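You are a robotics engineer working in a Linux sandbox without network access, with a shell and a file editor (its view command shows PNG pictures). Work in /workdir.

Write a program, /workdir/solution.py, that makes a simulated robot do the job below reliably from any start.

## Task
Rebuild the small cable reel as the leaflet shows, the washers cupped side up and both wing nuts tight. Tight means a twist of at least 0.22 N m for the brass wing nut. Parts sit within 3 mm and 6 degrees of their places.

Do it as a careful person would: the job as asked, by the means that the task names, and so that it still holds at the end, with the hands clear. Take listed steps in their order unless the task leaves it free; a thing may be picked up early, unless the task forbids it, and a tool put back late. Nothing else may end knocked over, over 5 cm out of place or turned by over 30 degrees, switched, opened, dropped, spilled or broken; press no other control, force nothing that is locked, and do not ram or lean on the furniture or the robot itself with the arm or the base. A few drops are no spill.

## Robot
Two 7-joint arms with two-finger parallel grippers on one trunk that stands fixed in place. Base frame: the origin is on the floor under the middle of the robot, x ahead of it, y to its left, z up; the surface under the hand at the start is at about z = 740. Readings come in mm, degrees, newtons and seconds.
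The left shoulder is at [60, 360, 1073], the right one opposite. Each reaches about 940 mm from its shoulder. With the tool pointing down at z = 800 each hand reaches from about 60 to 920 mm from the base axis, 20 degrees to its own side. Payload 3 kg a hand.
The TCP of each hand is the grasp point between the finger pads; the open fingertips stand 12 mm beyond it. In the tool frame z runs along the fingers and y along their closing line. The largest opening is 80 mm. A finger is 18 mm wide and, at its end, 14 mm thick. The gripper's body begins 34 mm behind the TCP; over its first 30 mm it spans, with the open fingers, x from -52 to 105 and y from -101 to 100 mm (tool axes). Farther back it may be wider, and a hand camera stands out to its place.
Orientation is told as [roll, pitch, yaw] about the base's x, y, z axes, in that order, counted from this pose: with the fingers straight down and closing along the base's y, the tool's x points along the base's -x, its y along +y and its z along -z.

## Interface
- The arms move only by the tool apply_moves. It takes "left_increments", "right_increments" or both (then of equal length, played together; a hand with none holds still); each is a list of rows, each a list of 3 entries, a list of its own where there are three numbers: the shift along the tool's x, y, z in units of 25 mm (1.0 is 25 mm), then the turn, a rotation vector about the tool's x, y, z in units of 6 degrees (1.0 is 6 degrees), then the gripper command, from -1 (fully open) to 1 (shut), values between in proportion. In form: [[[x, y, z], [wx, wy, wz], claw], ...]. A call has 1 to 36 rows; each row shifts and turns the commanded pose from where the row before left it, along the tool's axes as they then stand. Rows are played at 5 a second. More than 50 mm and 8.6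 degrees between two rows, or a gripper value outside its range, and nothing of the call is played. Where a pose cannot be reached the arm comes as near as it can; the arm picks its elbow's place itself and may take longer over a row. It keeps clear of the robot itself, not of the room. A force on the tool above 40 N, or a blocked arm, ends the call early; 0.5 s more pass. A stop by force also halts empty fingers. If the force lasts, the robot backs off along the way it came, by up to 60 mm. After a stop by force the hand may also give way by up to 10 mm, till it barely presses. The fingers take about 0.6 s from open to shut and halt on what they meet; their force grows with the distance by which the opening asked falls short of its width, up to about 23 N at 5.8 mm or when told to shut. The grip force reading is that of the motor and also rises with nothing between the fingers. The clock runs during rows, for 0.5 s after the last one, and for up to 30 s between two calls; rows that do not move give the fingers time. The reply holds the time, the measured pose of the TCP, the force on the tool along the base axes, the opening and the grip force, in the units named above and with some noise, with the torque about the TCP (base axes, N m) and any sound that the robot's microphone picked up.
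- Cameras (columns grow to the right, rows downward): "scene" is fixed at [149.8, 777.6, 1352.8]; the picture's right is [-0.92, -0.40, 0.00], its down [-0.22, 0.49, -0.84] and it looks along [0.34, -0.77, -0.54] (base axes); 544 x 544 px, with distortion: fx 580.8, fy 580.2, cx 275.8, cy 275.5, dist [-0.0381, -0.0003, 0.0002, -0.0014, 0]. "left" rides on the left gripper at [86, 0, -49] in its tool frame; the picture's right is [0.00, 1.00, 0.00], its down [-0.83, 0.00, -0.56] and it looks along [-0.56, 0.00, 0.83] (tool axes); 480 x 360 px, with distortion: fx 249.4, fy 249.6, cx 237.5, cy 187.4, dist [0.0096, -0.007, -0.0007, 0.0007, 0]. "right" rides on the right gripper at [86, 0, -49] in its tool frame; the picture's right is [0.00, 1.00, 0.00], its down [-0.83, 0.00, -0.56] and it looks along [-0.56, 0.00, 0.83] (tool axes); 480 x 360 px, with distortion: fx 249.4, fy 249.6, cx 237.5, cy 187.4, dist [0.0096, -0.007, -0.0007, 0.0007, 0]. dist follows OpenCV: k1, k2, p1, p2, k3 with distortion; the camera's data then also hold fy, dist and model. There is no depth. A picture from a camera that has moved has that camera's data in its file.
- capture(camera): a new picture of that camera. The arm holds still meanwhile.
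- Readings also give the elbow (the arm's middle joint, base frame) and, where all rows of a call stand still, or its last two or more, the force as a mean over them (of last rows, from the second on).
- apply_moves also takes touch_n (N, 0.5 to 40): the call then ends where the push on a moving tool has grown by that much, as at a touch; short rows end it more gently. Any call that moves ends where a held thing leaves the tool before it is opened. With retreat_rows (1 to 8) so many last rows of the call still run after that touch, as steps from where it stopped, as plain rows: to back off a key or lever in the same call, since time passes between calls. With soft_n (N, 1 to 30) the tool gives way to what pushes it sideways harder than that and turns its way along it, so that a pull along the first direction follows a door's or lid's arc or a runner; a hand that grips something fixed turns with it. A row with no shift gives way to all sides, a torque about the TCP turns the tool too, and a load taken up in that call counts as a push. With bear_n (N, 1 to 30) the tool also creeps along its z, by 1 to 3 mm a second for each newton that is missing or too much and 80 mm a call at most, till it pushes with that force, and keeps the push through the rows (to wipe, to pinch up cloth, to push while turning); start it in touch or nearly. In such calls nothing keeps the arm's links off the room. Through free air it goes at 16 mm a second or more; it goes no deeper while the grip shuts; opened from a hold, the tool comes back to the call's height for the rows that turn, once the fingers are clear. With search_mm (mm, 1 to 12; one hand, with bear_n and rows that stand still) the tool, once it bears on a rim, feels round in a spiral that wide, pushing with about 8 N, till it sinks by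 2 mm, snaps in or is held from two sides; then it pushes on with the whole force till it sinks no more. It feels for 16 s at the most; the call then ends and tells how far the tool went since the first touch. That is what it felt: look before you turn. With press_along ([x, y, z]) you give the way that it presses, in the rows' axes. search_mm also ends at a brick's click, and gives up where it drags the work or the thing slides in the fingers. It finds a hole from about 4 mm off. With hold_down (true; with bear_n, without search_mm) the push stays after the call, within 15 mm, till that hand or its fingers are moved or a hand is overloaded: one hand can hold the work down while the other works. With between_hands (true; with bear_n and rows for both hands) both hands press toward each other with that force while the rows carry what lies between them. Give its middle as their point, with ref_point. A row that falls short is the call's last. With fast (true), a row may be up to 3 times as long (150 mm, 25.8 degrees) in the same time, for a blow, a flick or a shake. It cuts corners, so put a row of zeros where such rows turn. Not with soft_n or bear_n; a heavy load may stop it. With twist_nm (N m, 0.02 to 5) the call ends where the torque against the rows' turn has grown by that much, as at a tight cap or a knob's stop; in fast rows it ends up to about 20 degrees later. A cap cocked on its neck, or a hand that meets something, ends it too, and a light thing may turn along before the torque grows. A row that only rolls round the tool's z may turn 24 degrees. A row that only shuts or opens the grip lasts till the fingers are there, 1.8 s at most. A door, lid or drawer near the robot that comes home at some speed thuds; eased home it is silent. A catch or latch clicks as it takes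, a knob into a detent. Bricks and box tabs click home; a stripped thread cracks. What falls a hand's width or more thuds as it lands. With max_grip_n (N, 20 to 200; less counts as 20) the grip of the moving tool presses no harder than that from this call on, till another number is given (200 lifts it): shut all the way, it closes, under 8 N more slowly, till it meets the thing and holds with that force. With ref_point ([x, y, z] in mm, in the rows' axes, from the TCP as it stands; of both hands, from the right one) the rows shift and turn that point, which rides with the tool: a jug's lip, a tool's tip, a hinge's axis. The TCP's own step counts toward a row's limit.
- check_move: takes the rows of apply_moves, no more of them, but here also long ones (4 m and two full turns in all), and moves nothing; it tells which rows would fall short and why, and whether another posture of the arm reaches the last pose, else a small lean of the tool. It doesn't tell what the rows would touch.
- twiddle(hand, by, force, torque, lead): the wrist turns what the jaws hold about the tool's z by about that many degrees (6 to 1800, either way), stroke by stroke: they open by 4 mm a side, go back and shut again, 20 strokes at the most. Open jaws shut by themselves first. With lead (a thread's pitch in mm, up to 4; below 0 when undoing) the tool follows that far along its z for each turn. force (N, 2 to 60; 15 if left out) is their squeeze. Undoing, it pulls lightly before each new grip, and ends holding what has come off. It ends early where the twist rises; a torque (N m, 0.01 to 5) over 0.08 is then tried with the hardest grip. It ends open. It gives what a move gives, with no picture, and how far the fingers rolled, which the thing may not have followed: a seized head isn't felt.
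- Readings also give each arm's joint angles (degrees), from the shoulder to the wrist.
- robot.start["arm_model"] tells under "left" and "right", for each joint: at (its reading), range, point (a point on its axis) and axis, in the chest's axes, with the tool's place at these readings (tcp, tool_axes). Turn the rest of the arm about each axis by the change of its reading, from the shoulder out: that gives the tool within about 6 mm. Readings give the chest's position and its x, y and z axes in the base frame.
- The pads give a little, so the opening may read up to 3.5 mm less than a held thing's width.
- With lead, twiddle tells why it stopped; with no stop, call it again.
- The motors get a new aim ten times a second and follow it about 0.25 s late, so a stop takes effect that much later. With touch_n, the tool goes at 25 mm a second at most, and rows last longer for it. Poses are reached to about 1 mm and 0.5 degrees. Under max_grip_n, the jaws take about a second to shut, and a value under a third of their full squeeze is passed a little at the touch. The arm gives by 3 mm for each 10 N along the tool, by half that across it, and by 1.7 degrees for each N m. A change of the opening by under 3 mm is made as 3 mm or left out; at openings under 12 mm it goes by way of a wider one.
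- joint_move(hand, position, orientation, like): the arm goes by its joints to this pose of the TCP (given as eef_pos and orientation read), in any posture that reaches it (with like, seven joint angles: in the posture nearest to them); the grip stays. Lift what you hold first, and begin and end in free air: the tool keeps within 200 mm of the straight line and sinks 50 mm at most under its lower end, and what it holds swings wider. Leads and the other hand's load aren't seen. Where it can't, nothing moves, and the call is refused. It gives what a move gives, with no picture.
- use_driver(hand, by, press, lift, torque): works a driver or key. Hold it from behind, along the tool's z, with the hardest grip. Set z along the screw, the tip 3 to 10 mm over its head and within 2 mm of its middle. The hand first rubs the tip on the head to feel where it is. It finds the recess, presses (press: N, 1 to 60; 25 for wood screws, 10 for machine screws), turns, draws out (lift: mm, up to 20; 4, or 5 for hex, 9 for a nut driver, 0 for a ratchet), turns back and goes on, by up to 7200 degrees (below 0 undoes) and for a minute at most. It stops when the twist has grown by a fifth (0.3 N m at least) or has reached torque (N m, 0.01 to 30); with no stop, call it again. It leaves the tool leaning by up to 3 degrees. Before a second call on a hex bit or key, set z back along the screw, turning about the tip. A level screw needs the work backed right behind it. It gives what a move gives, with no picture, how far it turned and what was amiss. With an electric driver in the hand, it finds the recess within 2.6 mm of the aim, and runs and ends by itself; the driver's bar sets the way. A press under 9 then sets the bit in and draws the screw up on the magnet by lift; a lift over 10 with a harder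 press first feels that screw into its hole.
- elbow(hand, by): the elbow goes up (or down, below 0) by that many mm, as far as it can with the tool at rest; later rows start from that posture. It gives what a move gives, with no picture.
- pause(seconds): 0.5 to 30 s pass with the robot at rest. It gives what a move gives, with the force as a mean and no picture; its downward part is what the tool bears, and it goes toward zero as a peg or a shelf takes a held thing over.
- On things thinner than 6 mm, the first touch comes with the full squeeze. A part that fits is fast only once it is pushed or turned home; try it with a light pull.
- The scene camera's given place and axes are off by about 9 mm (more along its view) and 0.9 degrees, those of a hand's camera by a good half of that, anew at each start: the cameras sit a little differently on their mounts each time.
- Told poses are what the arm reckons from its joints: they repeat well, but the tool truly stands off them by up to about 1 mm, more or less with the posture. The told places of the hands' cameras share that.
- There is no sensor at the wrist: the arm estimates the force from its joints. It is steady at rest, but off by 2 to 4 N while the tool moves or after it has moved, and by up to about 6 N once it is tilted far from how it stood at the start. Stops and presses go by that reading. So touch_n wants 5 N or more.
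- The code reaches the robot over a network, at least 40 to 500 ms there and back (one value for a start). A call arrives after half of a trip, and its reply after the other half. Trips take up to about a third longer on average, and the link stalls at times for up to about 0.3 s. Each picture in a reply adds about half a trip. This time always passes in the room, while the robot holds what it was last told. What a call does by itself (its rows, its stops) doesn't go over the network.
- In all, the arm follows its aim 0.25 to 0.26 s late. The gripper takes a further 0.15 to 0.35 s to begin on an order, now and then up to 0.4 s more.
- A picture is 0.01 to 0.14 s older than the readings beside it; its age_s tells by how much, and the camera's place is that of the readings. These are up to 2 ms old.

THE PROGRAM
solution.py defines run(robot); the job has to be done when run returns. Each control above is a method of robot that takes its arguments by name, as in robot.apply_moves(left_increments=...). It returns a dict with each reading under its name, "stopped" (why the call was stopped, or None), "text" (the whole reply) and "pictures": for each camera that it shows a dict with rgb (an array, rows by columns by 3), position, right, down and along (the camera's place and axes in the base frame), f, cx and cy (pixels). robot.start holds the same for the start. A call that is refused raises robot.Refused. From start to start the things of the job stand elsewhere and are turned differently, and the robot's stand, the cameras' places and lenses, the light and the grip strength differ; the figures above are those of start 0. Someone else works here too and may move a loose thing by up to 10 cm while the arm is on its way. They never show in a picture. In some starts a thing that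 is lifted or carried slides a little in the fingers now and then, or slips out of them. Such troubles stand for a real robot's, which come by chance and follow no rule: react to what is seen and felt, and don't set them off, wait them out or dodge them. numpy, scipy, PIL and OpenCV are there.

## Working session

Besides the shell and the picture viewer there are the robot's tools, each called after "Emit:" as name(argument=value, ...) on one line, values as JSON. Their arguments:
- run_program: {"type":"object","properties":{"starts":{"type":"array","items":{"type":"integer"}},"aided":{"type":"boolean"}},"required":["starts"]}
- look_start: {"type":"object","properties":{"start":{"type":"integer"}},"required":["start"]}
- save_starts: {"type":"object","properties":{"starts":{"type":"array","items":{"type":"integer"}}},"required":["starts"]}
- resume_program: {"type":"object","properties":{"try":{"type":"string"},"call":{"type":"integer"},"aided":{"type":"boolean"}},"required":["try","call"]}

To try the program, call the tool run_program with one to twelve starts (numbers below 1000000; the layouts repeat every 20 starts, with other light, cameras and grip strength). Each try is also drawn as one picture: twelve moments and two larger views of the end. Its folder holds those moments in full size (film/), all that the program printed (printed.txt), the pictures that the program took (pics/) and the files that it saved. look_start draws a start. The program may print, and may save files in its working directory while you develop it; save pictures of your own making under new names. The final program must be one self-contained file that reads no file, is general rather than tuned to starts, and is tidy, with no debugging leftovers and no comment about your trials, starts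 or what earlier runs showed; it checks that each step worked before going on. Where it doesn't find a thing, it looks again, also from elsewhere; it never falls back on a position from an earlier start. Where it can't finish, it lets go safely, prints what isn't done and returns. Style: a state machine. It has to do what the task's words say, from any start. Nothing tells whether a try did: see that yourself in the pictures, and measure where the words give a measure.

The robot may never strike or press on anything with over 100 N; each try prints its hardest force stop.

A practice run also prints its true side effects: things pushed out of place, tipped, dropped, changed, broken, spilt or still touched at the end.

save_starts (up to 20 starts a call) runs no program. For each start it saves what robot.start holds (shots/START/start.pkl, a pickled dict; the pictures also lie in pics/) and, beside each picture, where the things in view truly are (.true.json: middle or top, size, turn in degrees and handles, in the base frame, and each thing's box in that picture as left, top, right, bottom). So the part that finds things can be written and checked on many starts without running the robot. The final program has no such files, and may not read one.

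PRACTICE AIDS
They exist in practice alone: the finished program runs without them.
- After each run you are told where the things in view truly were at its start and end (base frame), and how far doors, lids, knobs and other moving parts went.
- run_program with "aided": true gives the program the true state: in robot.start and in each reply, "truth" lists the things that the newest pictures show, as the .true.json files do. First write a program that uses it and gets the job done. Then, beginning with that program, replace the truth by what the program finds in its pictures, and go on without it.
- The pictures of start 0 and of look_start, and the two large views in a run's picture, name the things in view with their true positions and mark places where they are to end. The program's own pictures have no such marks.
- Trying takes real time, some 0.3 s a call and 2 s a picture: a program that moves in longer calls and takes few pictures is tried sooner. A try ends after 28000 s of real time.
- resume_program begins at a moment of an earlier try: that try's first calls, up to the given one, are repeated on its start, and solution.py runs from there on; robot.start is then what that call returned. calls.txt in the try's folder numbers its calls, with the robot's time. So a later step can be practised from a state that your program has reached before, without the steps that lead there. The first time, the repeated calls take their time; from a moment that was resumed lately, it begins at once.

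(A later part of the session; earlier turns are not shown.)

```bash
cd /workdir; cat > t.py <<'E'
import json,pickle,numpy as np,cv2
for s in range(20):
    d=pickle.load(open(f'shots/{s}/start.pkl','rb'))
    print('==',s,d['left_eef_pos'],d['right_eef_pos'],d['pictures']['scene']['position'], d['chest position'] if 'chest position' in d else '')
    for t in json.load(open(f'shots/{s}/pics/000_scene.true.json'))['things']:
        print('   ',t['name'],t['centre'],t['size'],t['yaw'],t['tilt'],t['foot_top_z'])
ims=[cv2.imread(f'shots/{s}/pics/000_scene.png') for s in range(20)]
for k in range(0,20,6):
    im=(ims[k:k+6]+[ims[0]*0]*6)[:6]
    cv2.imwrite(f'm{k}.png',np.vstack([np.hstack(im[:3]),np.hstack(im[3:])]))
d=pickle.load(open(f'shots/0/start.pkl','rb'))
for k,v in d.items():
    if k!='pictures': print(k,v)
print({k:v for k,v in d['pictures']['left'].items() if k!='rgb'})
E
python3 t.py
```

```text
== 0 [616.9, 313.5, 1064.6] [640.8, -251.7, 1037.6] [ 149.8  777.6 1352.8] [-0.1, 0.2, 1072.9]
    bolted reel flange [456.0, 15.0, 803.0] [200.0, 200.0, 126.0] 45.0 0 [740.0, 866.0]
    reel stave [390.0, 363.0, 801.0] [12.0, 46.0, 102.0] 5.0 0 [750.0, 852.0]
    reel stave [395.0, 295.0, 801.0] [12.0, 46.0, 102.0] 5.0 0 [750.0, 852.0]
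    reel stave [401.0, 227.0, 801.0] [12.0, 46.0, 102.0] 5.0 0 [750.0, 852.0]
    reel stave [509.0, 373.0, 801.0] [12.0, 46.0, 102.0] 5.0 0 [750.0, 852.0]
    reel stave [515.0, 305.0, 801.0] [12.0, 46.0, 102.0] 5.0 0 [750.0, 852.0]
    reel stave [521.0, 238.0, 801.0] [12.0, 46.0, 102.0] 5.0 0 [750.0, 852.0]
    loose reel flange [477.0, -260.0, 790.0] [200.0, 200.0, 12.0] -90.0 0 [784.0, 796.0]
    cupped washer [320.0, -178.0, 761.0] [36.0, 36.0, 5.0] -90.0 0 [759.0, 764.0]
    cupped washer [320.0, -230.0, 761.0] [36.0, 36.0, 5.0] -90.0 0 [759.0, 764.0]
    brass wing nut [370.0, -338.0, 757.0] [39.0, 16.0, 21.0] 139.0 90 [749.0, 765.0]
    brass wing nut [320.0, -340.0, 762.0] [39.0, 16.0, 21.0] 0.0 0 [752.0, 773.0]
    flange board [432.0, -260.0, 762.0] [220.0, 300.0, 44.0] -90.0 0 [740.0, 784.0]
    stave board [455.0, 300.0, 750.0] [220.0, 300.0, 21.0] -85.0 0 [740.0, 761.0]
    leaflet [741.0, 78.0, 873.0] [420.0, 193.0, 265.0] -93.0 0 [740.0, 1005.0]
== 1 [544.1, 301.2, 1012.8] [648.2, -147.8, 1086.1] [  35.9  681.6 1379.1] [0.1, 0.1, 1072.9]
    bolted reel flange [568.0, 23.0, 803.0] [200.0, 200.0, 126.0] -95.0 0 [740.0, 866.0]
    reel stave [476.0, 373.0, 801.0] [12.0, 46.0, 102.0] 12.0 0 [750.0, 852.0]
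    reel stave [491.0, 307.0, 801.0] [12.0, 46.0, 102.0] 12.0 0 [750.0, 852.0]
    reel stave [505.0, 240.0, 801.0] [12.0, 46.0, 102.0] 12.0 0 [750.0, 852.0]
    reel stave [594.0, 398.0, 801.0] [12.0, 46.0, 102.0] 12.0 0 [750.0, 852.0]
    reel stave [608.0, 332.0, 801.0] [12.0, 46.0, 102.0] 12.0 0 [750.0, 852.0]
    reel stave [622.0, 265.0, 801.0] [12.0, 46.0, 102.0] 12.0 0 [750.0, 852.0]
    loose reel flange [599.0, -234.0, 790.0] [200.0, 200.0, 12.0] -82.0 0 [784.0, 796.0]
    cupped washer [432.0, -174.0, 761.0] [36.0, 36.0, 5.0] -82.0 0 [759.0, 764.0]
    cupped washer [439.0, -225.0, 761.0] [36.0, 36.0, 5.0] -82.0 0 [759.0, 764.0]
    brass wing nut [463.0, -297.0, 757.0] [39.0, 16.0, 21.0] -34.0 90 [749.0, 765.0]
    brass wing nut [525.0, -340.0, 757.0] [39.0, 16.0, 21.0] 143.0 90 [749.0, 765.0]
    stave board [549.0, 319.0, 750.0] [220.0, 300.0, 21.0] -78.0 0 [740.0, 761.0]
    leaflet [854.0, -38.0, 873.0] [420.0, 193.0, 265.0] -91.0 0 [740.0, 1005.0]
    flange board [554.0, -240.0, 762.0] [220.0, 300.0, 44.0] -82.0 0 [740.0, 784.0]
== 2 [474.3, 304.1, 1063.3] [408.4, -36.5, 1045.8] [ 204.7 -162.3 1776.9] [0.1, -0.1, 1073.0]
    bolted reel flange [451.0, 83.0, 803.0] [200.0, 200.0, 126.0] -68.0 0 [740.0, 866.0]
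    reel stave [422.0, 444.0, 801.0] [12.0, 46.0, 102.0] 7.0 0 [750.0, 852.0]
    reel stave [430.0, 376.0, 801.0] [12.0, 46.0, 102.0] 7.0 0 [750.0, 852.0]
    reel stave [438.0, 309.0, 801.0] [12.0, 46.0, 102.0] 7.0 0 [750.0, 852.0]
    reel stave [541.0, 459.0, 801.0] [12.0, 46.0, 102.0] 7.0 0 [750.0, 852.0]
    reel stave [549.0, 391.0, 801.0] [12.0, 46.0, 102.0] 7.0 0 [750.0, 852.0]
    reel stave [557.0, 324.0, 801.0] [12.0, 46.0, 102.0] 7.0 0 [750.0, 852.0]
    loose reel flange [543.0, -191.0, 790.0] [200.0, 200.0, 12.0] -88.0 0 [784.0, 796.0]
    cupped washer [382.0, -115.0, 761.0] [36.0, 36.0, 5.0] -88.0 0 [759.0, 764.0]
    cupped washer [385.0, -167.0, 761.0] [36.0, 36.0, 5.0] -88.0 0 [759.0, 764.0]
    brass wing nut [387.0, -223.0, 762.0] [39.0, 16.0, 21.0] 2.0 0 [752.0, 773.0]
    brass wing nut [442.0, -306.0, 757.0] [39.0, 16.0, 21.0] -26.0 90 [749.0, 765.0]
    stave board [490.0, 384.0, 750.0] [220.0, 300.0, 21.0] -83.0 0 [740.0, 761.0]
    flange board [498.0, -193.0, 762.0] [220.0, 300.0, 44.0] -88.0 0 [740.0, 784.0]
    leaflet [770.0, 56.0, 873.0] [420.0, 193.0, 265.0] -88.0 0 [740.0, 1005.0]
== 3 [457.6, 280.4, 1044.3] [546.9, -230.2, 1032.2] [ 427.   122.5 1791.1] [0.1, 0.0, 1073.0]
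    bolted reel flange [615.0, 16.0, 803.0] [200.0, 200.0, 126.0] -177.0 0 [740.0, 866.0]
    reel stave [580.0, 351.0, 801.0] [12.0, 46.0, 102.0] 13.0 0 [750.0, 852.0]
    reel stave [596.0, 285.0, 801.0] [12.0, 46.0, 102.0] 13.0 0 [750.0, 852.0]
    reel stave [612.0, 219.0, 801.0] [12.0, 46.0, 102.0] 13.0 0 [750.0, 852.0]
    reel stave [697.0, 379.0, 801.0] [12.0, 46.0, 102.0] 13.0 0 [750.0, 852.0]
    reel stave [713.0, 313.0, 801.0] [12.0, 46.0, 102.0] 13.0 0 [750.0, 852.0]
    reel stave [729.0, 247.0, 801.0] [12.0, 46.0, 102.0] 13.0 0 [750.0, 852.0]
    loose reel flange [679.0, -261.0, 790.0] [200.0, 200.0, 12.0] -90.0 0 [784.0, 796.0]
    cupped washer [522.0, -180.0, 761.0] [36.0, 36.0, 5.0] -90.0 0 [759.0, 764.0]
    cupped washer [522.0, -232.0, 761.0] [36.0, 36.0, 5.0] -90.0 0 [759.0, 764.0]
    brass wing nut [522.0, -288.0, 762.0] [39.0, 16.0, 21.0] 0.0 0 [752.0, 773.0]
    brass wing nut [651.0, -377.0, 748.0] [39.0, 16.0, 21.0] 158.0 87 [734.0, 763.0]
    flange board [634.0, -261.0, 762.0] [220.0, 300.0, 44.0] -90.0 0 [740.0, 784.0]
    stave board [654.0, 299.0, 750.0] [220.0, 300.0, 21.0] -77.0 0 [740.0, 761.0]
== 4 [598.3, 357.2, 1044.8] [608.5, -198.9, 1088.2] [ 103.4  889.2 2252. ] [-0.1, 0.2, 1073.1]
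    bolted reel flange [661.0, 43.0, 803.0] [200.0, 200.0, 126.0] -59.0 0 [740.0, 866.0]
    reel stave [564.0, 389.0, 801.0] [12.0, 46.0, 102.0] 8.0 0 [750.0, 852.0]
    reel stave [574.0, 322.0, 801.0] [12.0, 46.0, 102.0] 8.0 0 [750.0, 852.0]
    reel stave [583.0, 254.0, 801.0] [12.0, 46.0, 102.0] 8.0 0 [750.0, 852.0]
    reel stave [683.0, 406.0, 801.0] [12.0, 46.0, 102.0] 8.0 0 [750.0, 852.0]
    reel stave [692.0, 339.0, 801.0] [12.0, 46.0, 102.0] 8.0 0 [750.0, 852.0]
    reel stave [702.0, 271.0, 801.0] [12.0, 46.0, 102.0] 8.0 0 [750.0, 852.0]
    loose reel flange [659.0, -265.0, 790.0] [200.0, 200.0, 12.0] -88.0 0 [784.0, 796.0]
    cupped washer [499.0, -189.0, 761.0] [36.0, 36.0, 5.0] -88.0 0 [759.0, 764.0]
    cupped washer [501.0, -241.0, 761.0] [36.0, 36.0, 5.0] -88.0 0 [759.0, 764.0]
    brass wing nut [496.0, -373.0, 757.0] [39.0, 16.0, 21.0] 47.0 90 [749.0, 765.0]
    brass wing nut [559.0, -339.0, 757.0] [39.0, 16.0, 21.0] 29.0 90 [749.0, 765.0]
    stave board [633.0, 330.0, 750.0] [220.0, 300.0, 21.0] -82.0 0 [740.0, 761.0]
    flange board [614.0, -267.0, 762.0] [220.0, 300.0, 44.0] -88.0 0 [740.0, 784.0]
== 5 [608.0, 340.2, 1088.5] [554.0, -154.9, 1073.3] [ 177.7  159.1 1823.3] [-0.1, 0.1, 1072.9]
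    bolted reel flange [429.0, -28.0, 803.0] [200.0, 200.0, 126.0] -24.0 0 [740.0, 866.0]
    reel stave [415.0, 357.0, 801.0] [12.0, 46.0, 102.0] -7.0 0 [750.0, 852.0]
    reel stave [407.0, 289.0, 801.0] [12.0, 46.0, 102.0] -7.0 0 [750.0, 852.0]
    reel stave [399.0, 221.0, 801.0] [12.0, 46.0, 102.0] -7.0 0 [750.0, 852.0]
    reel stave [534.0, 343.0, 801.0] [12.0, 46.0, 102.0] -7.0 0 [750.0, 852.0]
    reel stave [526.0, 275.0, 801.0] [12.0, 46.0, 102.0] -7.0 0 [750.0, 852.0]
    reel stave [519.0, 208.0, 801.0] [12.0, 46.0, 102.0] -7.0 0 [750.0, 852.0]
    loose reel flange [481.0, -335.0, 790.0] [200.0, 200.0, 12.0] -104.0 0 [784.0, 796.0]
    cupped washer [348.0, -218.0, 761.0] [36.0, 36.0, 5.0] -104.0 0 [759.0, 764.0]
    cupped washer [336.0, -269.0, 761.0] [36.0, 36.0, 5.0] -104.0 0 [759.0, 764.0]
    brass wing nut [369.0, -395.0, 757.0] [39.0, 16.0, 21.0] -129.0 90 [749.0, 765.0]
    brass wing nut [360.0, -326.0, 757.0] [39.0, 16.0, 21.0] -180.0 90 [749.0, 765.0]
    leaflet [745.0, -95.0, 873.0] [420.0, 193.0, 265.0] -93.0 0 [740.0, 1005.0]
    stave board [467.0, 282.0, 750.0] [220.0, 300.0, 21.0] -97.0 0 [740.0, 761.0]
    flange board [438.0, -324.0, 762.0] [220.0, 300.0, 44.0] -104.0 0 [740.0, 784.0]
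== 6 [628.6, 223.6, 1005.6] [611.7, -261.4, 1005.0] [ 128.7   23.6 1776.3] [-0.1, 0.0, 1073.0]
    bolted reel flange [463.0, -34.0, 803.0] [200.0, 200.0, 126.0] 68.0 0 [740.0, 866.0]
    reel stave [453.0, 315.0, 801.0] [12.0, 46.0, 102.0] -2.0 0 [750.0, 852.0]
    reel stave [451.0, 247.0, 801.0] [12.0, 46.0, 102.0] -2.0 0 [750.0, 852.0]
    reel stave [448.0, 179.0, 801.0] [12.0, 46.0, 102.0] -2.0 0 [750.0, 852.0]
    reel stave [573.0, 312.0, 801.0] [12.0, 46.0, 102.0] -2.0 0 [750.0, 852.0]
    reel stave [570.0, 244.0, 801.0] [12.0, 46.0, 102.0] -2.0 0 [750.0, 852.0]
    reel stave [568.0, 176.0, 801.0] [12.0, 46.0, 102.0] -2.0 0 [750.0, 852.0]
    loose reel flange [527.0, -310.0, 790.0] [200.0, 200.0, 12.0] -90.0 0 [784.0, 796.0]
    cupped washer [370.0, -228.0, 761.0] [36.0, 36.0, 5.0] -90.0 0 [759.0, 764.0]
    cupped washer [370.0, -280.0, 761.0] [36.0, 36.0, 5.0] -90.0 0 [759.0, 764.0]
    brass wing nut [370.0, -336.0, 762.0] [39.0, 16.0, 21.0] 0.0 0 [752.0, 773.0]
    brass wing nut [390.0, -391.0, 757.0] [39.0, 16.0, 21.0] 128.0 90 [749.0, 765.0]
    flange board [482.0, -310.0, 762.0] [220.0, 300.0, 44.0] -90.0 0 [740.0, 784.0]
    stave board [511.0, 246.0, 750.0] [220.0, 300.0, 21.0] -92.0 0 [740.0, 761.0]
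    leaflet [788.0, 3.0, 873.0] [420.0, 193.0, 265.0] -89.0 0 [740.0, 1005.0]
== 7 [495.9, 252.6, 1051.7] [518.2, -87.4, 1013.1] [  87.9  759.7 1409.1] [-0.0, -0.0, 1073.2]
    bolted reel flange [465.0, 36.0, 803.0] [200.0, 200.0, 126.0] -150.0 0 [740.0, 866.0]
    reel stave [397.0, 408.0, 801.0] [12.0, 46.0, 102.0] -11.0 0 [750.0, 852.0]
    reel stave [384.0, 341.0, 801.0] [12.0, 46.0, 102.0] -11.0 0 [750.0, 852.0]
    reel stave [372.0, 274.0, 801.0] [12.0, 46.0, 102.0] -11.0 0 [750.0, 852.0]
    reel stave [515.0, 385.0, 801.0] [12.0, 46.0, 102.0] -11.0 0 [750.0, 852.0]
    reel stave [502.0, 319.0, 801.0] [12.0, 46.0, 102.0] -11.0 0 [750.0, 852.0]
    reel stave [490.0, 252.0, 801.0] [12.0, 46.0, 102.0] -11.0 0 [750.0, 852.0]
    loose reel flange [511.0, -265.0, 790.0] [200.0, 200.0, 12.0] -91.0 0 [784.0, 796.0]
    cupped washer [355.0, -181.0, 761.0] [36.0, 36.0, 5.0] -91.0 0 [759.0, 764.0]
    cupped washer [354.0, -233.0, 761.0] [36.0, 36.0, 5.0] -91.0 0 [759.0, 764.0]
    brass wing nut [365.0, -324.0, 757.0] [39.0, 16.0, 21.0] -45.0 90 [749.0, 765.0]
    brass wing nut [418.0, -353.0, 757.0] [39.0, 16.0, 21.0] -20.0 90 [749.0, 765.0]
    flange board [466.0, -264.0, 762.0] [220.0, 300.0, 44.0] -91.0 0 [740.0, 784.0]
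    stave board [443.0, 330.0, 750.0] [220.0, 300.0, 21.0] -101.0 0 [740.0, 761.0]
    leaflet [744.0, 85.0, 873.0] [420.0, 193.0, 265.0] -91.0 0 [740.0, 1005.0]
== 8 [483.8, 292.9, 997.8] [682.0, -107.3, 1088.0] [ 117.9  427.6 2058.4] [0.0, 0.1, 1073.1]
    bolted reel flange [460.0, 69.0, 803.0] [200.0, 200.0, 126.0] -46.0 0 [740.0, 866.0]
    reel stave [421.0, 420.0, 801.0] [12.0, 46.0, 102.0] 2.0 0 [750.0, 852.0]
    reel stave [424.0, 353.0, 801.0] [12.0, 46.0, 102.0] 2.0 0 [750.0, 852.0]
    reel stave [426.0, 285.0, 801.0] [12.0, 46.0, 102.0] 2.0 0 [750.0, 852.0]
    reel stave [541.0, 425.0, 801.0] [12.0, 46.0, 102.0] 2.0 0 [750.0, 852.0]
    reel stave [544.0, 357.0, 801.0] [12.0, 46.0, 102.0] 2.0 0 [750.0, 852.0]
    reel stave [546.0, 289.0, 801.0] [12.0, 46.0, 102.0] 2.0 0 [750.0, 852.0]
    loose reel flange [514.0, -201.0, 790.0] [200.0, 200.0, 12.0] -90.0 0 [784.0, 796.0]
    cupped washer [356.0, -120.0, 761.0] [36.0, 36.0, 5.0] -90.0 0 [759.0, 764.0]
    cupped washer [357.0, -172.0, 761.0] [36.0, 36.0, 5.0] -90.0 0 [759.0, 764.0]
    brass wing nut [409.0, -249.0, 757.0] [39.0, 16.0, 21.0] 86.0 90 [749.0, 765.0]
    brass wing nut [368.0, -311.0, 757.0] [39.0, 16.0, 21.0] 67.0 90 [749.0, 765.0]
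    stave board [484.0, 355.0, 750.0] [220.0, 300.0, 21.0] -88.0 0 [740.0, 761.0]
    leaflet [798.0, 111.0, 873.0] [420.0, 193.0, 265.0] -85.0 0 [740.0, 1005.0]
    flange board [469.0, -201.0, 762.0] [220.0, 300.0, 44.0] -90.0 0 [740.0, 784.0]
== 9 [432.0, 281.1, 1078.4] [522.5, -97.3, 1055.3] [ 183.5  955.5 1750.2] [0.1, 0.0, 1073.2]
    bolted reel flange [430.0, 15.0, 803.0] [200.0, 200.0, 126.0] 177.0 0 [740.0, 866.0]
    reel stave [385.0, 395.0, 801.0] [12.0, 46.0, 102.0] -7.0 0 [750.0, 852.0]
    reel stave [376.0, 327.0, 801.0] [12.0, 46.0, 102.0] -7.0 0 [750.0, 852.0]
    reel stave [368.0, 260.0, 801.0] [12.0, 46.0, 102.0] -7.0 0 [750.0, 852.0]
    reel stave [504.0, 380.0, 801.0] [12.0, 46.0, 102.0] -7.0 0 [750.0, 852.0]
    reel stave [496.0, 313.0, 801.0] [12.0, 46.0, 102.0] -7.0 0 [750.0, 852.0]
    reel stave [487.0, 245.0, 801.0] [12.0, 46.0, 102.0] -7.0 0 [750.0, 852.0]
    loose reel flange [469.0, -263.0, 790.0] [200.0, 200.0, 12.0] -79.0 0 [784.0, 796.0]
    cupped washer [300.0, -212.0, 761.0] [36.0, 36.0, 5.0] -79.0 0 [759.0, 764.0]
    cupped washer [309.0, -263.0, 761.0] [36.0, 36.0, 5.0] -79.0 0 [759.0, 764.0]
    brass wing nut [331.0, -352.0, 757.0] [39.0, 16.0, 21.0] -70.0 90 [743.0, 770.0]
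    brass wing nut [394.0, -373.0, 757.0] [39.0, 16.0, 21.0] -55.0 90 [749.0, 765.0]
    stave board [436.0, 320.0, 750.0] [220.0, 300.0, 21.0] -97.0 0 [740.0, 761.0]
    flange board [425.0, -272.0, 762.0] [220.0, 300.0, 44.0] -79.0 0 [740.0, 784.0]
    leaflet [738.0, 150.0, 873.0] [420.0, 193.0, 265.0] -95.0 0 [740.0, 1005.0]
== 10 [568.1, 251.2, 1060.6] [638.5, -165.2, 1041.7] [ 414.7  741.4 1373.6] [-0.0, 0.1, 1073.0]
    bolted reel flange [745.0, 25.0, 803.0] [200.0, 200.0, 126.0] -67.0 0 [740.0, 866.0]
    reel stave [660.0, 376.0, 801.0] [12.0, 46.0, 102.0] 14.0 0 [750.0, 852.0]
    reel stave [676.0, 310.0, 801.0] [12.0, 46.0, 102.0] 14.0 0 [750.0, 852.0]
    reel stave [692.0, 244.0, 801.0] [12.0, 46.0, 102.0] 14.0 0 [750.0, 852.0]
    reel stave [776.0, 404.0, 801.0] [12.0, 46.0, 102.0] 14.0 0 [750.0, 852.0]
    reel stave [792.0, 338.0, 801.0] [12.0, 46.0, 102.0] 14.0 0 [750.0, 852.0]
    reel stave [808.0, 272.0, 801.0] [12.0, 46.0, 102.0] 14.0 0 [750.0, 852.0]
    loose reel flange [777.0, -260.0, 790.0] [200.0, 200.0, 12.0] -90.0 0 [784.0, 796.0]
    cupped washer [620.0, -178.0, 761.0] [36.0, 36.0, 5.0] -90.0 0 [759.0, 764.0]
    cupped washer [620.0, -230.0, 761.0] [36.0, 36.0, 5.0] -90.0 0 [759.0, 764.0]
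    brass wing nut [711.0, -376.0, 748.0] [39.0, 16.0, 21.0] -149.0 86 [733.0, 763.0]
    brass wing nut [654.0, -353.0, 757.0] [39.0, 16.0, 21.0] 107.0 90 [749.0, 765.0]
    flange board [732.0, -260.0, 762.0] [220.0, 300.0, 44.0] -90.0 0 [740.0, 784.0]
    stave board [734.0, 324.0, 750.0] [220.0, 300.0, 21.0] -76.0 0 [740.0, 761.0]
== 11 [430.3, 350.5, 1081.4] [407.9, -45.3, 1088.7] [ 281.2  754.2 1502.5] [0.1, 0.1, 1072.9]
    bolted reel flange [506.0, 104.0, 803.0] [200.0, 200.0, 126.0] 116.0 0 [740.0, 866.0]
    reel stave [426.0, 449.0, 801.0] [12.0, 46.0, 102.0] -2.0 0 [750.0, 852.0]
    reel stave [424.0, 381.0, 801.0] [12.0, 46.0, 102.0] -2.0 0 [750.0, 852.0]
    reel stave [421.0, 313.0, 801.0] [12.0, 46.0, 102.0] -2.0 0 [750.0, 852.0]
    reel stave [546.0, 444.0, 801.0] [12.0, 46.0, 102.0] -2.0 0 [750.0, 852.0]
    reel stave [543.0, 376.0, 801.0] [12.0, 46.0, 102.0] -2.0 0 [750.0, 852.0]
    reel stave [541.0, 308.0, 801.0] [12.0, 46.0, 102.0] -2.0 0 [750.0, 852.0]
    loose reel flange [547.0, -195.0, 790.0] [200.0, 200.0, 12.0] -91.0 0 [784.0, 796.0]
    cupped washer [392.0, -110.0, 761.0] [36.0, 36.0, 5.0] -91.0 0 [759.0, 764.0]
    cupped washer [391.0, -162.0, 761.0] [36.0, 36.0, 5.0] -91.0 0 [759.0, 764.0]
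    brass wing nut [468.0, -285.0, 757.0] [39.0, 16.0, 21.0] 73.0 90 [749.0, 765.0]
    brass wing nut [397.0, -250.0, 757.0] [39.0, 16.0, 21.0] -20.0 90 [749.0, 765.0]
    stave board [483.0, 379.0, 750.0] [220.0, 300.0, 21.0] -92.0 0 [740.0, 761.0]
    flange board [502.0, -194.0, 762.0] [220.0, 300.0, 44.0] -91.0 0 [740.0, 784.0]
== 12 [451.8, 265.2, 1057.9] [611.5, -216.1, 1010.9] [ 191.9  849.3 1094.6] [0.1, 0.1, 1073.1]
    bolted reel flange [425.0, 27.0, 803.0] [200.0, 200.0, 126.0] 19.0 0 [740.0, 866.0]
    reel stave [431.0, 363.0, 801.0] [12.0, 46.0, 102.0] 8.0 0 [750.0, 852.0]
    reel stave [440.0, 295.0, 801.0] [12.0, 46.0, 102.0] 8.0 0 [750.0, 852.0]
    reel stave [450.0, 228.0, 801.0] [12.0, 46.0, 102.0] 8.0 0 [750.0, 852.0]
    reel stave [550.0, 379.0, 801.0] [12.0, 46.0, 102.0] 8.0 0 [750.0, 852.0]
    reel stave [559.0, 312.0, 801.0] [12.0, 46.0, 102.0] 8.0 0 [750.0, 852.0]
    reel stave [569.0, 245.0, 801.0] [12.0, 46.0, 102.0] 8.0 0 [750.0, 852.0]
    loose reel flange [564.0, -256.0, 790.0] [200.0, 200.0, 12.0] -88.0 0 [784.0, 796.0]
    cupped washer [404.0, -179.0, 761.0] [36.0, 36.0, 5.0] -88.0 0 [759.0, 764.0]
    cupped washer [406.0, -231.0, 761.0] [36.0, 36.0, 5.0] -88.0 0 [759.0, 764.0]
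    brass wing nut [461.0, -317.0, 757.0] [39.0, 16.0, 21.0] -77.0 90 [749.0, 765.0]
    brass wing nut [425.0, -365.0, 757.0] [39.0, 16.0, 21.0] -104.0 90 [749.0, 765.0]
    flange board [519.0, -257.0, 762.0] [220.0, 300.0, 44.0] -88.0 0 [740.0, 784.0]
    stave board [500.0, 304.0, 750.0] [220.0, 300.0, 21.0] -82.0 0 [740.0, 761.0]
    leaflet [806.0, -10.0, 873.0] [420.0, 193.0, 265.0] -85.0 0 [740.0, 1005.0]
== 13 [445.8, 301.4, 1002.0] [518.4, -137.5, 1080.2] [ -89.3    2.4 1488.1] [0.2, 0.1, 1072.9]
    bolted reel flange [541.0, 10.0, 803.0] [200.0, 200.0, 126.0] -174.0 0 [740.0, 866.0]
    reel stave [504.0, 387.0, 801.0] [12.0, 46.0, 102.0] -3.0 0 [750.0, 852.0]
    reel stave [501.0, 319.0, 801.0] [12.0, 46.0, 102.0] -3.0 0 [750.0, 852.0]
    reel stave [498.0, 251.0, 801.0] [12.0, 46.0, 102.0] -3.0 0 [750.0, 852.0]
    reel stave [624.0, 382.0, 801.0] [12.0, 46.0, 102.0] -3.0 0 [750.0, 852.0]
    reel stave [621.0, 314.0, 801.0] [12.0, 46.0, 102.0] -3.0 0 [750.0, 852.0]
    reel stave [618.0, 246.0, 801.0] [12.0, 46.0, 102.0] -3.0 0 [750.0, 852.0]
    loose reel flange [578.0, -236.0, 790.0] [200.0, 200.0, 12.0] -85.0 0 [784.0, 796.0]
    cupped washer [414.0, -167.0, 761.0] [36.0, 36.0, 5.0] -85.0 0 [759.0, 764.0]
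    cupped washer [419.0, -219.0, 761.0] [36.0, 36.0, 5.0] -85.0 0 [759.0, 764.0]
    brass wing nut [423.0, -275.0, 762.0] [39.0, 16.0, 21.0] 5.0 0 [752.0, 773.0]
    brass wing nut [428.0, -329.0, 762.0] [39.0, 16.0, 21.0] 5.0 0 [752.0, 773.0]
    stave board [561.0, 317.0, 750.0] [220.0, 300.0, 21.0] -93.0 0 [740.0, 761.0]
    flange board [533.0, -240.0, 762.0] [220.0, 300.0, 44.0] -85.0 0 [740.0, 784.0]
    leaflet [820.0, -41.0, 873.0] [420.0, 193.0, 265.0] -86.0 0 [740.0, 1005.0]
== 14 [526.5, 308.5, 1042.4] [495.4, -179.0, 984.2] [ 416.4 -502.3 1629.4] [0.0, 0.1, 1073.0]
    bolted reel flange [620.0, -7.0, 803.0] [200.0, 200.0, 126.0] -171.0 0 [740.0, 866.0]
    reel stave [560.0, 320.0, 801.0] [12.0, 46.0, 102.0] 2.0 0 [750.0, 852.0]
    reel stave [563.0, 252.0, 801.0] [12.0, 46.0, 102.0] 2.0 0 [750.0, 852.0]
    reel stave [566.0, 184.0, 801.0] [12.0, 46.0, 102.0] 2.0 0 [750.0, 852.0]
    reel stave [680.0, 324.0, 801.0] [12.0, 46.0, 102.0] 2.0 0 [750.0, 852.0]
    reel stave [683.0, 256.0, 801.0] [12.0, 46.0, 102.0] 2.0 0 [750.0, 852.0]
    reel stave [686.0, 188.0, 801.0] [12.0, 46.0, 102.0] 2.0 0 [750.0, 852.0]
    loose reel flange [670.0, -259.0, 790.0] [200.0, 200.0, 12.0] -90.0 0 [784.0, 796.0]
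    cupped washer [513.0, -178.0, 761.0] [36.0, 36.0, 5.0] -90.0 0 [759.0, 764.0]
    cupped washer [513.0, -230.0, 761.0] [36.0, 36.0, 5.0] -90.0 0 [759.0, 764.0]
    brass wing nut [560.0, -293.0, 757.0] [39.0, 16.0, 21.0] -76.0 90 [749.0, 765.0]
    brass wing nut [513.0, -340.0, 762.0] [39.0, 16.0, 21.0] 0.0 0 [752.0, 773.0]
    flange board [625.0, -259.0, 762.0] [220.0, 300.0, 44.0] -90.0 0 [740.0, 784.0]
    stave board [623.0, 254.0, 750.0] [220.0, 300.0, 21.0] -88.0 0 [740.0, 761.0]
== 15 [498.9, 238.3, 1045.4] [583.9, -178.0, 991.2] [  30.4 1138.  1163.9] [-0.1, 0.0, 1073.0]
    bolted reel flange [454.0, -19.0, 803.0] [200.0, 200.0, 126.0] 108.0 0 [740.0, 866.0]
    reel stave [364.0, 325.0, 801.0] [12.0, 46.0, 102.0] 1.0 0 [750.0, 852.0]
    reel stave [364.0, 257.0, 801.0] [12.0, 46.0, 102.0] 1.0 0 [750.0, 852.0]
    reel stave [365.0, 189.0, 801.0] [12.0, 46.0, 102.0] 1.0 0 [750.0, 852.0]
    reel stave [484.0, 326.0, 801.0] [12.0, 46.0, 102.0] 1.0 0 [750.0, 852.0]
    reel stave [484.0, 258.0, 801.0] [12.0, 46.0, 102.0] 1.0 0 [750.0, 852.0]
    reel stave [485.0, 190.0, 801.0] [12.0, 46.0, 102.0] 1.0 0 [750.0, 852.0]
    loose reel flange [506.0, -303.0, 790.0] [200.0, 200.0, 12.0] -97.0 0 [784.0, 796.0]
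    cupped washer [361.0, -201.0, 761.0] [36.0, 36.0, 5.0] -97.0 0 [759.0, 764.0]
    cupped washer [354.0, -253.0, 761.0] [36.0, 36.0, 5.0] -97.0 0 [759.0, 764.0]
    brass wing nut [370.0, -405.0, 748.0] [39.0, 16.0, 21.0] 80.0 91 [734.0, 762.0]
    brass wing nut [418.0, -393.0, 757.0] [39.0, 16.0, 21.0] 8.0 90 [749.0, 765.0]
    leaflet [755.0, -31.0, 873.0] [420.0, 193.0, 265.0] -91.0 0 [740.0, 1005.0]
    flange board [461.0, -297.0, 762.0] [220.0, 300.0, 44.0] -97.0 0 [740.0, 784.0]
    stave board [424.0, 258.0, 750.0] [220.0, 300.0, 21.0] -89.0 0 [740.0, 761.0]
== 16 [554.0, 130.2, 1034.2] [445.3, -275.8, 1078.9] [ 139.7  692.4 1363.5] [-0.1, 0.2, 1073.1]
    bolted reel flange [385.0, -83.0, 803.0] [200.0, 200.0, 126.0] -62.0 0 [740.0, 866.0]
    reel stave [394.0, 295.0, 801.0] [12.0, 46.0, 102.0] -8.0 0 [750.0, 852.0]
    reel stave [384.0, 227.0, 801.0] [12.0, 46.0, 102.0] -8.0 0 [750.0, 852.0]
    reel stave [375.0, 160.0, 801.0] [12.0, 46.0, 102.0] -8.0 0 [750.0, 852.0]
    reel stave [513.0, 278.0, 801.0] [12.0, 46.0, 102.0] -8.0 0 [750.0, 852.0]
    reel stave [503.0, 210.0, 801.0] [12.0, 46.0, 102.0] -8.0 0 [750.0, 852.0]
    reel stave [493.0, 143.0, 801.0] [12.0, 46.0, 102.0] -8.0 0 [750.0, 852.0]
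    loose reel flange [510.0, -349.0, 790.0] [200.0, 200.0, 12.0] -89.0 0 [784.0, 796.0]
    cupped washer [351.0, -271.0, 761.0] [36.0, 36.0, 5.0] -89.0 0 [759.0, 764.0]
    cupped washer [352.0, -323.0, 761.0] [36.0, 36.0, 5.0] -89.0 0 [759.0, 764.0]
    brass wing nut [349.0, -445.0, 757.0] [39.0, 16.0, 21.0] 157.0 90 [749.0, 765.0]
    brass wing nut [415.0, -442.0, 757.0] [39.0, 16.0, 21.0] 168.0 90 [749.0, 765.0]
    leaflet [733.0, -8.0, 873.0] [420.0, 193.0, 265.0] -91.0 0 [740.0, 1005.0]
    stave board [444.0, 219.0, 750.0] [220.0, 300.0, 21.0] -98.0 0 [740.0, 761.0]
    flange board [465.0, -350.0, 762.0] [220.0, 300.0, 44.0] -89.0 0 [740.0, 784.0]
== 17 [460.0, 444.4, 1015.8] [518.8, -114.5, 1008.6] [  66.6   95.3 1735.2] [-0.0, -0.0, 1073.1]
    bolted reel flange [502.0, 104.0, 803.0] [200.0, 200.0, 126.0] 116.0 0 [740.0, 866.0]
    reel stave [442.0, 454.0, 801.0] [12.0, 46.0, 102.0] -1.0 0 [750.0, 852.0]
    reel stave [441.0, 386.0, 801.0] [12.0, 46.0, 102.0] -1.0 0 [750.0, 852.0]
    reel stave [439.0, 318.0, 801.0] [12.0, 46.0, 102.0] -1.0 0 [750.0, 852.0]
    reel stave [562.0, 452.0, 801.0] [12.0, 46.0, 102.0] -1.0 0 [750.0, 852.0]
    reel stave [560.0, 384.0, 801.0] [12.0, 46.0, 102.0] -1.0 0 [750.0, 852.0]
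    reel stave [559.0, 316.0, 801.0] [12.0, 46.0, 102.0] -1.0 0 [750.0, 852.0]
    loose reel flange [531.0, -185.0, 790.0] [200.0, 200.0, 12.0] -87.0 0 [784.0, 796.0]
    cupped washer [369.0, -112.0, 761.0] [36.0, 36.0, 5.0] -87.0 0 [759.0, 764.0]
    cupped washer [372.0, -164.0, 761.0] [36.0, 36.0, 5.0] -87.0 0 [759.0, 764.0]
    brass wing nut [483.0, -308.0, 748.0] [39.0, 16.0, 21.0] 80.0 94 [734.0, 762.0]
    brass wing nut [420.0, -263.0, 757.0] [39.0, 16.0, 21.0] 67.0 90 [749.0, 765.0]
    flange board [486.0, -187.0, 762.0] [220.0, 300.0, 44.0] -87.0 0 [740.0, 784.0]
    stave board [501.0, 385.0, 750.0] [220.0, 300.0, 21.0] -91.0 0 [740.0, 761.0]
    leaflet [801.0, 108.0, 873.0] [420.0, 193.0, 265.0] -87.0 0 [740.0, 1005.0]
== 18 [585.4, 139.1, 1044.3] [449.4, -307.0, 1085.8] [  94.7  583.5 1413.3] [-0.0, -0.0, 1073.0]
    bolted reel flange [483.0, -88.0, 803.0] [200.0, 200.0, 126.0] 31.0 0 [740.0, 866.0]
    reel stave [359.0, 265.0, 801.0] [12.0, 46.0, 102.0] 3.0 0 [750.0, 852.0]
    reel stave [363.0, 197.0, 801.0] [12.0, 46.0, 102.0] 3.0 0 [750.0, 852.0]
    reel stave [366.0, 129.0, 801.0] [12.0, 46.0, 102.0] 3.0 0 [750.0, 852.0]
    reel stave [479.0, 271.0, 801.0] [12.0, 46.0, 102.0] 3.0 0 [750.0, 852.0]
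    reel stave [482.0, 203.0, 801.0] [12.0, 46.0, 102.0] 3.0 0 [750.0, 852.0]
    reel stave [486.0, 136.0, 801.0] [12.0, 46.0, 102.0] 3.0 0 [750.0, 852.0]
    loose reel flange [476.0, -367.0, 790.0] [200.0, 200.0, 12.0] -94.0 0 [784.0, 796.0]
    cupped washer [325.0, -274.0, 761.0] [36.0, 36.0, 5.0] -94.0 0 [759.0, 764.0]
    cupped washer [321.0, -326.0, 761.0] [36.0, 36.0, 5.0] -94.0 0 [759.0, 764.0]
    brass wing nut [439.0, -481.0, 748.0] [39.0, 16.0, 21.0] -166.0 87 [734.0, 762.0]
    brass wing nut [339.0, -437.0, 757.0] [39.0, 16.0, 21.0] 30.0 90 [749.0, 765.0]
    leaflet [756.0, 10.0, 873.0] [420.0, 193.0, 265.0] -96.0 0 [740.0, 1005.0]
    flange board [431.0, -364.0, 762.0] [220.0, 300.0, 44.0] -94.0 0 [740.0, 784.0]
    stave board [422.0, 200.0, 750.0] [220.0, 300.0, 21.0] -87.0 0 [740.0, 761.0]
== 19 [508.0, 180.4, 1076.7] [617.2, -169.6, 1064.8] [ 129.1  799.3 1094.3] [-0.1, -0.0, 1073.1]
    bolted reel flange [598.0, -18.0, 803.0] [200.0, 200.0, 126.0] -18.0 0 [740.0, 866.0]
    reel stave [552.0, 354.0, 801.0] [12.0, 46.0, 102.0] -1.0 0 [750.0, 852.0]
    reel stave [550.0, 286.0, 801.0] [12.0, 46.0, 102.0] -1.0 0 [750.0, 852.0]
    reel stave [549.0, 218.0, 801.0] [12.0, 46.0, 102.0] -1.0 0 [750.0, 852.0]
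    reel stave [672.0, 351.0, 801.0] [12.0, 46.0, 102.0] -1.0 0 [750.0, 852.0]
    reel stave [670.0, 283.0, 801.0] [12.0, 46.0, 102.0] -1.0 0 [750.0, 852.0]
    reel stave [669.0, 215.0, 801.0] [12.0, 46.0, 102.0] -1.0 0 [750.0, 852.0]
    loose reel flange [635.0, -360.0, 790.0] [200.0, 200.0, 12.0] -110.0 0 [784.0, 796.0]
    cupped washer [514.0, -230.0, 761.0] [36.0, 36.0, 5.0] -110.0 0 [759.0, 764.0]
    cupped washer [497.0, -279.0, 761.0] [36.0, 36.0, 5.0] -110.0 0 [759.0, 764.0]
    brass wing nut [467.0, -403.0, 757.0] [39.0, 16.0, 21.0] -49.0 90 [749.0, 765.0]
    brass wing nut [507.0, -424.0, 757.0] [39.0, 16.0, 21.0] 99.0 90 [749.0, 765.0]
    stave board [610.0, 285.0, 750.0] [220.0, 300.0, 21.0] -91.0 0 [740.0, 761.0]
    flange board [592.0, -344.0, 762.0] [220.0, 300.0, 44.0] -110.0 0 [740.0, 784.0]
    leaflet [886.0, -46.0, 873.0] [420.0, 193.0, 265.0] -90.0 0 [740.0, 1005.0]
stopped None
text clock: 0.0
left_eef_pos: [616.9, 313.5, 1064.6]
left_orientation: [0.0, 0.0, 0.0]
left_ft_force: [0.0, 0.0, 0.0]
left_torque: [0.0, 0.0, 0.0]
left_finger_gap: 79.9
left_grasp_force: 0.1
left_joint angles: [5.0, 2.3, -0.2, 116.7, 0.0, 61.0, 4.7]
left_elbow: [155.1, 352.2, 1386.0]
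right_eef_pos: [640.8, -251.7, 1037.6]
right_orientation: [0.0, 0.0, 0.0]
right_ft_force: [0.0, 0.0, 0.0]
right_torque: [0.0, 0.0, 0.0]
right_finger_gap: 79.9
right_grasp_force: 0.1
right_joint angles: [5.8, 9.2, 5.0, 111.9, -0.9, 59.0, 11.2]
right_elbow: [189.9, -340.0, 1371.9]
chest position: [-0.1, 0.2, 1072.9]
chest axes: [[1.0, 0.0, 0.0], [0.0, 1.0, 0.0], [0.0, 0.0, 1.0]]
clock 0.0
left_eef_pos [616.9, 313.5, 1064.6]
left_orientation [0.0, 0.0, 0.0]
left_ft_force [0.0, 0.0, 0.0]
left_torque [0.0, 0.0, 0.0]
left_finger_gap 79.9
left_grasp_force 0.1
left_joint angles [5.0, 2.3, -0.2, 116.7, 0.0, 61.0, 4.7]
left_elbow [155.1, 352.2, 1386.0]
right_eef_pos [640.8, -251.7, 1037.6]
right_orientation [0.0, 0.0, 0.0]
right_ft_force [0.0, 0.0, 0.0]
right_torque [0.0, 0.0, 0.0]
right_finger_gap 79.9
right_grasp_force 0.1
right_joint angles [5.8, 9.2, 5.0, 111.9, -0.9, 59.0, 11.2]
right_elbow [189.9, -340.0, 1371.9]
chest position [-0.1, 0.2, 1072.9]
chest axes [[1.0, 0.0, 0.0], [0.0, 1.0, 0.0], [0.0, 0.0, 1.0]]
arm_model {'left': {'at': [4.97, 2.25, -0.22, 116.72, 0.0, 61.02, 4.75], 'range': [[-164.0, 164.0], [-99.0, 99.0], [-164.0, 164.0], [6.0, 174.0], [-164.0, 164.0], [-33.0, 179.0], [-209.0, 119.0]], 'point': [[60.0, 360.0, 0.0], [60.0, 360.0, 0.0], [72.4, 358.9, 315.8], [154.5, 352.1, 312.5], [529.1, 320.9, 198.7], [529.1, 320.9, 198.7], [616.9, 313.6, 91.7]], 'axis': [[0.0, 0.0, -1.0], [0.0867, 0.9962, 0.0], [-0.0392, 0.0034, -0.9992], [0.0829, 0.9966, 0.0001], [-0.8718, 0.0725, 0.4844], [0.0829, 0.9966, 0.0001], [-0.0002, -0.0001, 1.0]], 'slides': [False, False, False, False, False, False, False], 'tcp': [616.9, 313.6, -8.3], 'tool_axes': [[-1.0, 0.0001, -0.0002], [0.0001, 1.0, 0.0001], [0.0002, 0.0001, -1.0]]}, 'right': {'at': [5.83, 9.16, 4.97, 111.93, -0.92, 59.0, 11.22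], 'range': [[-164.0, 164.0], [-99.0, 99.0], [-164.0, 164.0], [6.0, 174.0], [-164.0, 164.0], [-33.0, 179.0], [-209.0, 119.0]], 'point': [[60.0, -360.0, 0.0], [60.0, -360.0, 0.0], [110.0, -354.9, 312.0], [190.0, -339.5, 298.9], [554.7, -268.6, 171.5], [554.7, -268.6, 171.5], [641.0, -251.5, 64.5]], 'axis': [[0.0, 0.0, 1.0], [-0.1016, 0.9948, 0.0], [0.1583, 0.0162, 0.9873], [-0.1863, 0.9824, 0.0138], [0.8404, 0.1666, -0.5157], [-0.1945, 0.9809, 0.0], [-0.0007, -0.0002, -1.0]], 'slides': [False, False, False, False, False, False, False], 'tcp': [640.9, -251.5, -35.5], 'tool_axes': [[-1.0, 0.0001, 0.0007], [0.0001, 1.0, -0.0002], [-0.0007, -0.0002, -1.0]]}}
{'position': array([ 531.4,  312.9, 1113.2]), 'right': array([ 0.0011,  1.    , -0.0019]), 'down': array([8.270e-01, 2.000e-04, 5.622e-01]), 'along': array([ 0.5622, -0.0022, -0.827 ]), 'f': 249.4, 'cx': 237.5, 'cy': 187.4, 'fy': 249.6, 'dist': array([ 0.0096, -0.007 , -0.0007,  0.0007,  0.    ]), 'model': 'radial', 'age_s': 0.107}
```

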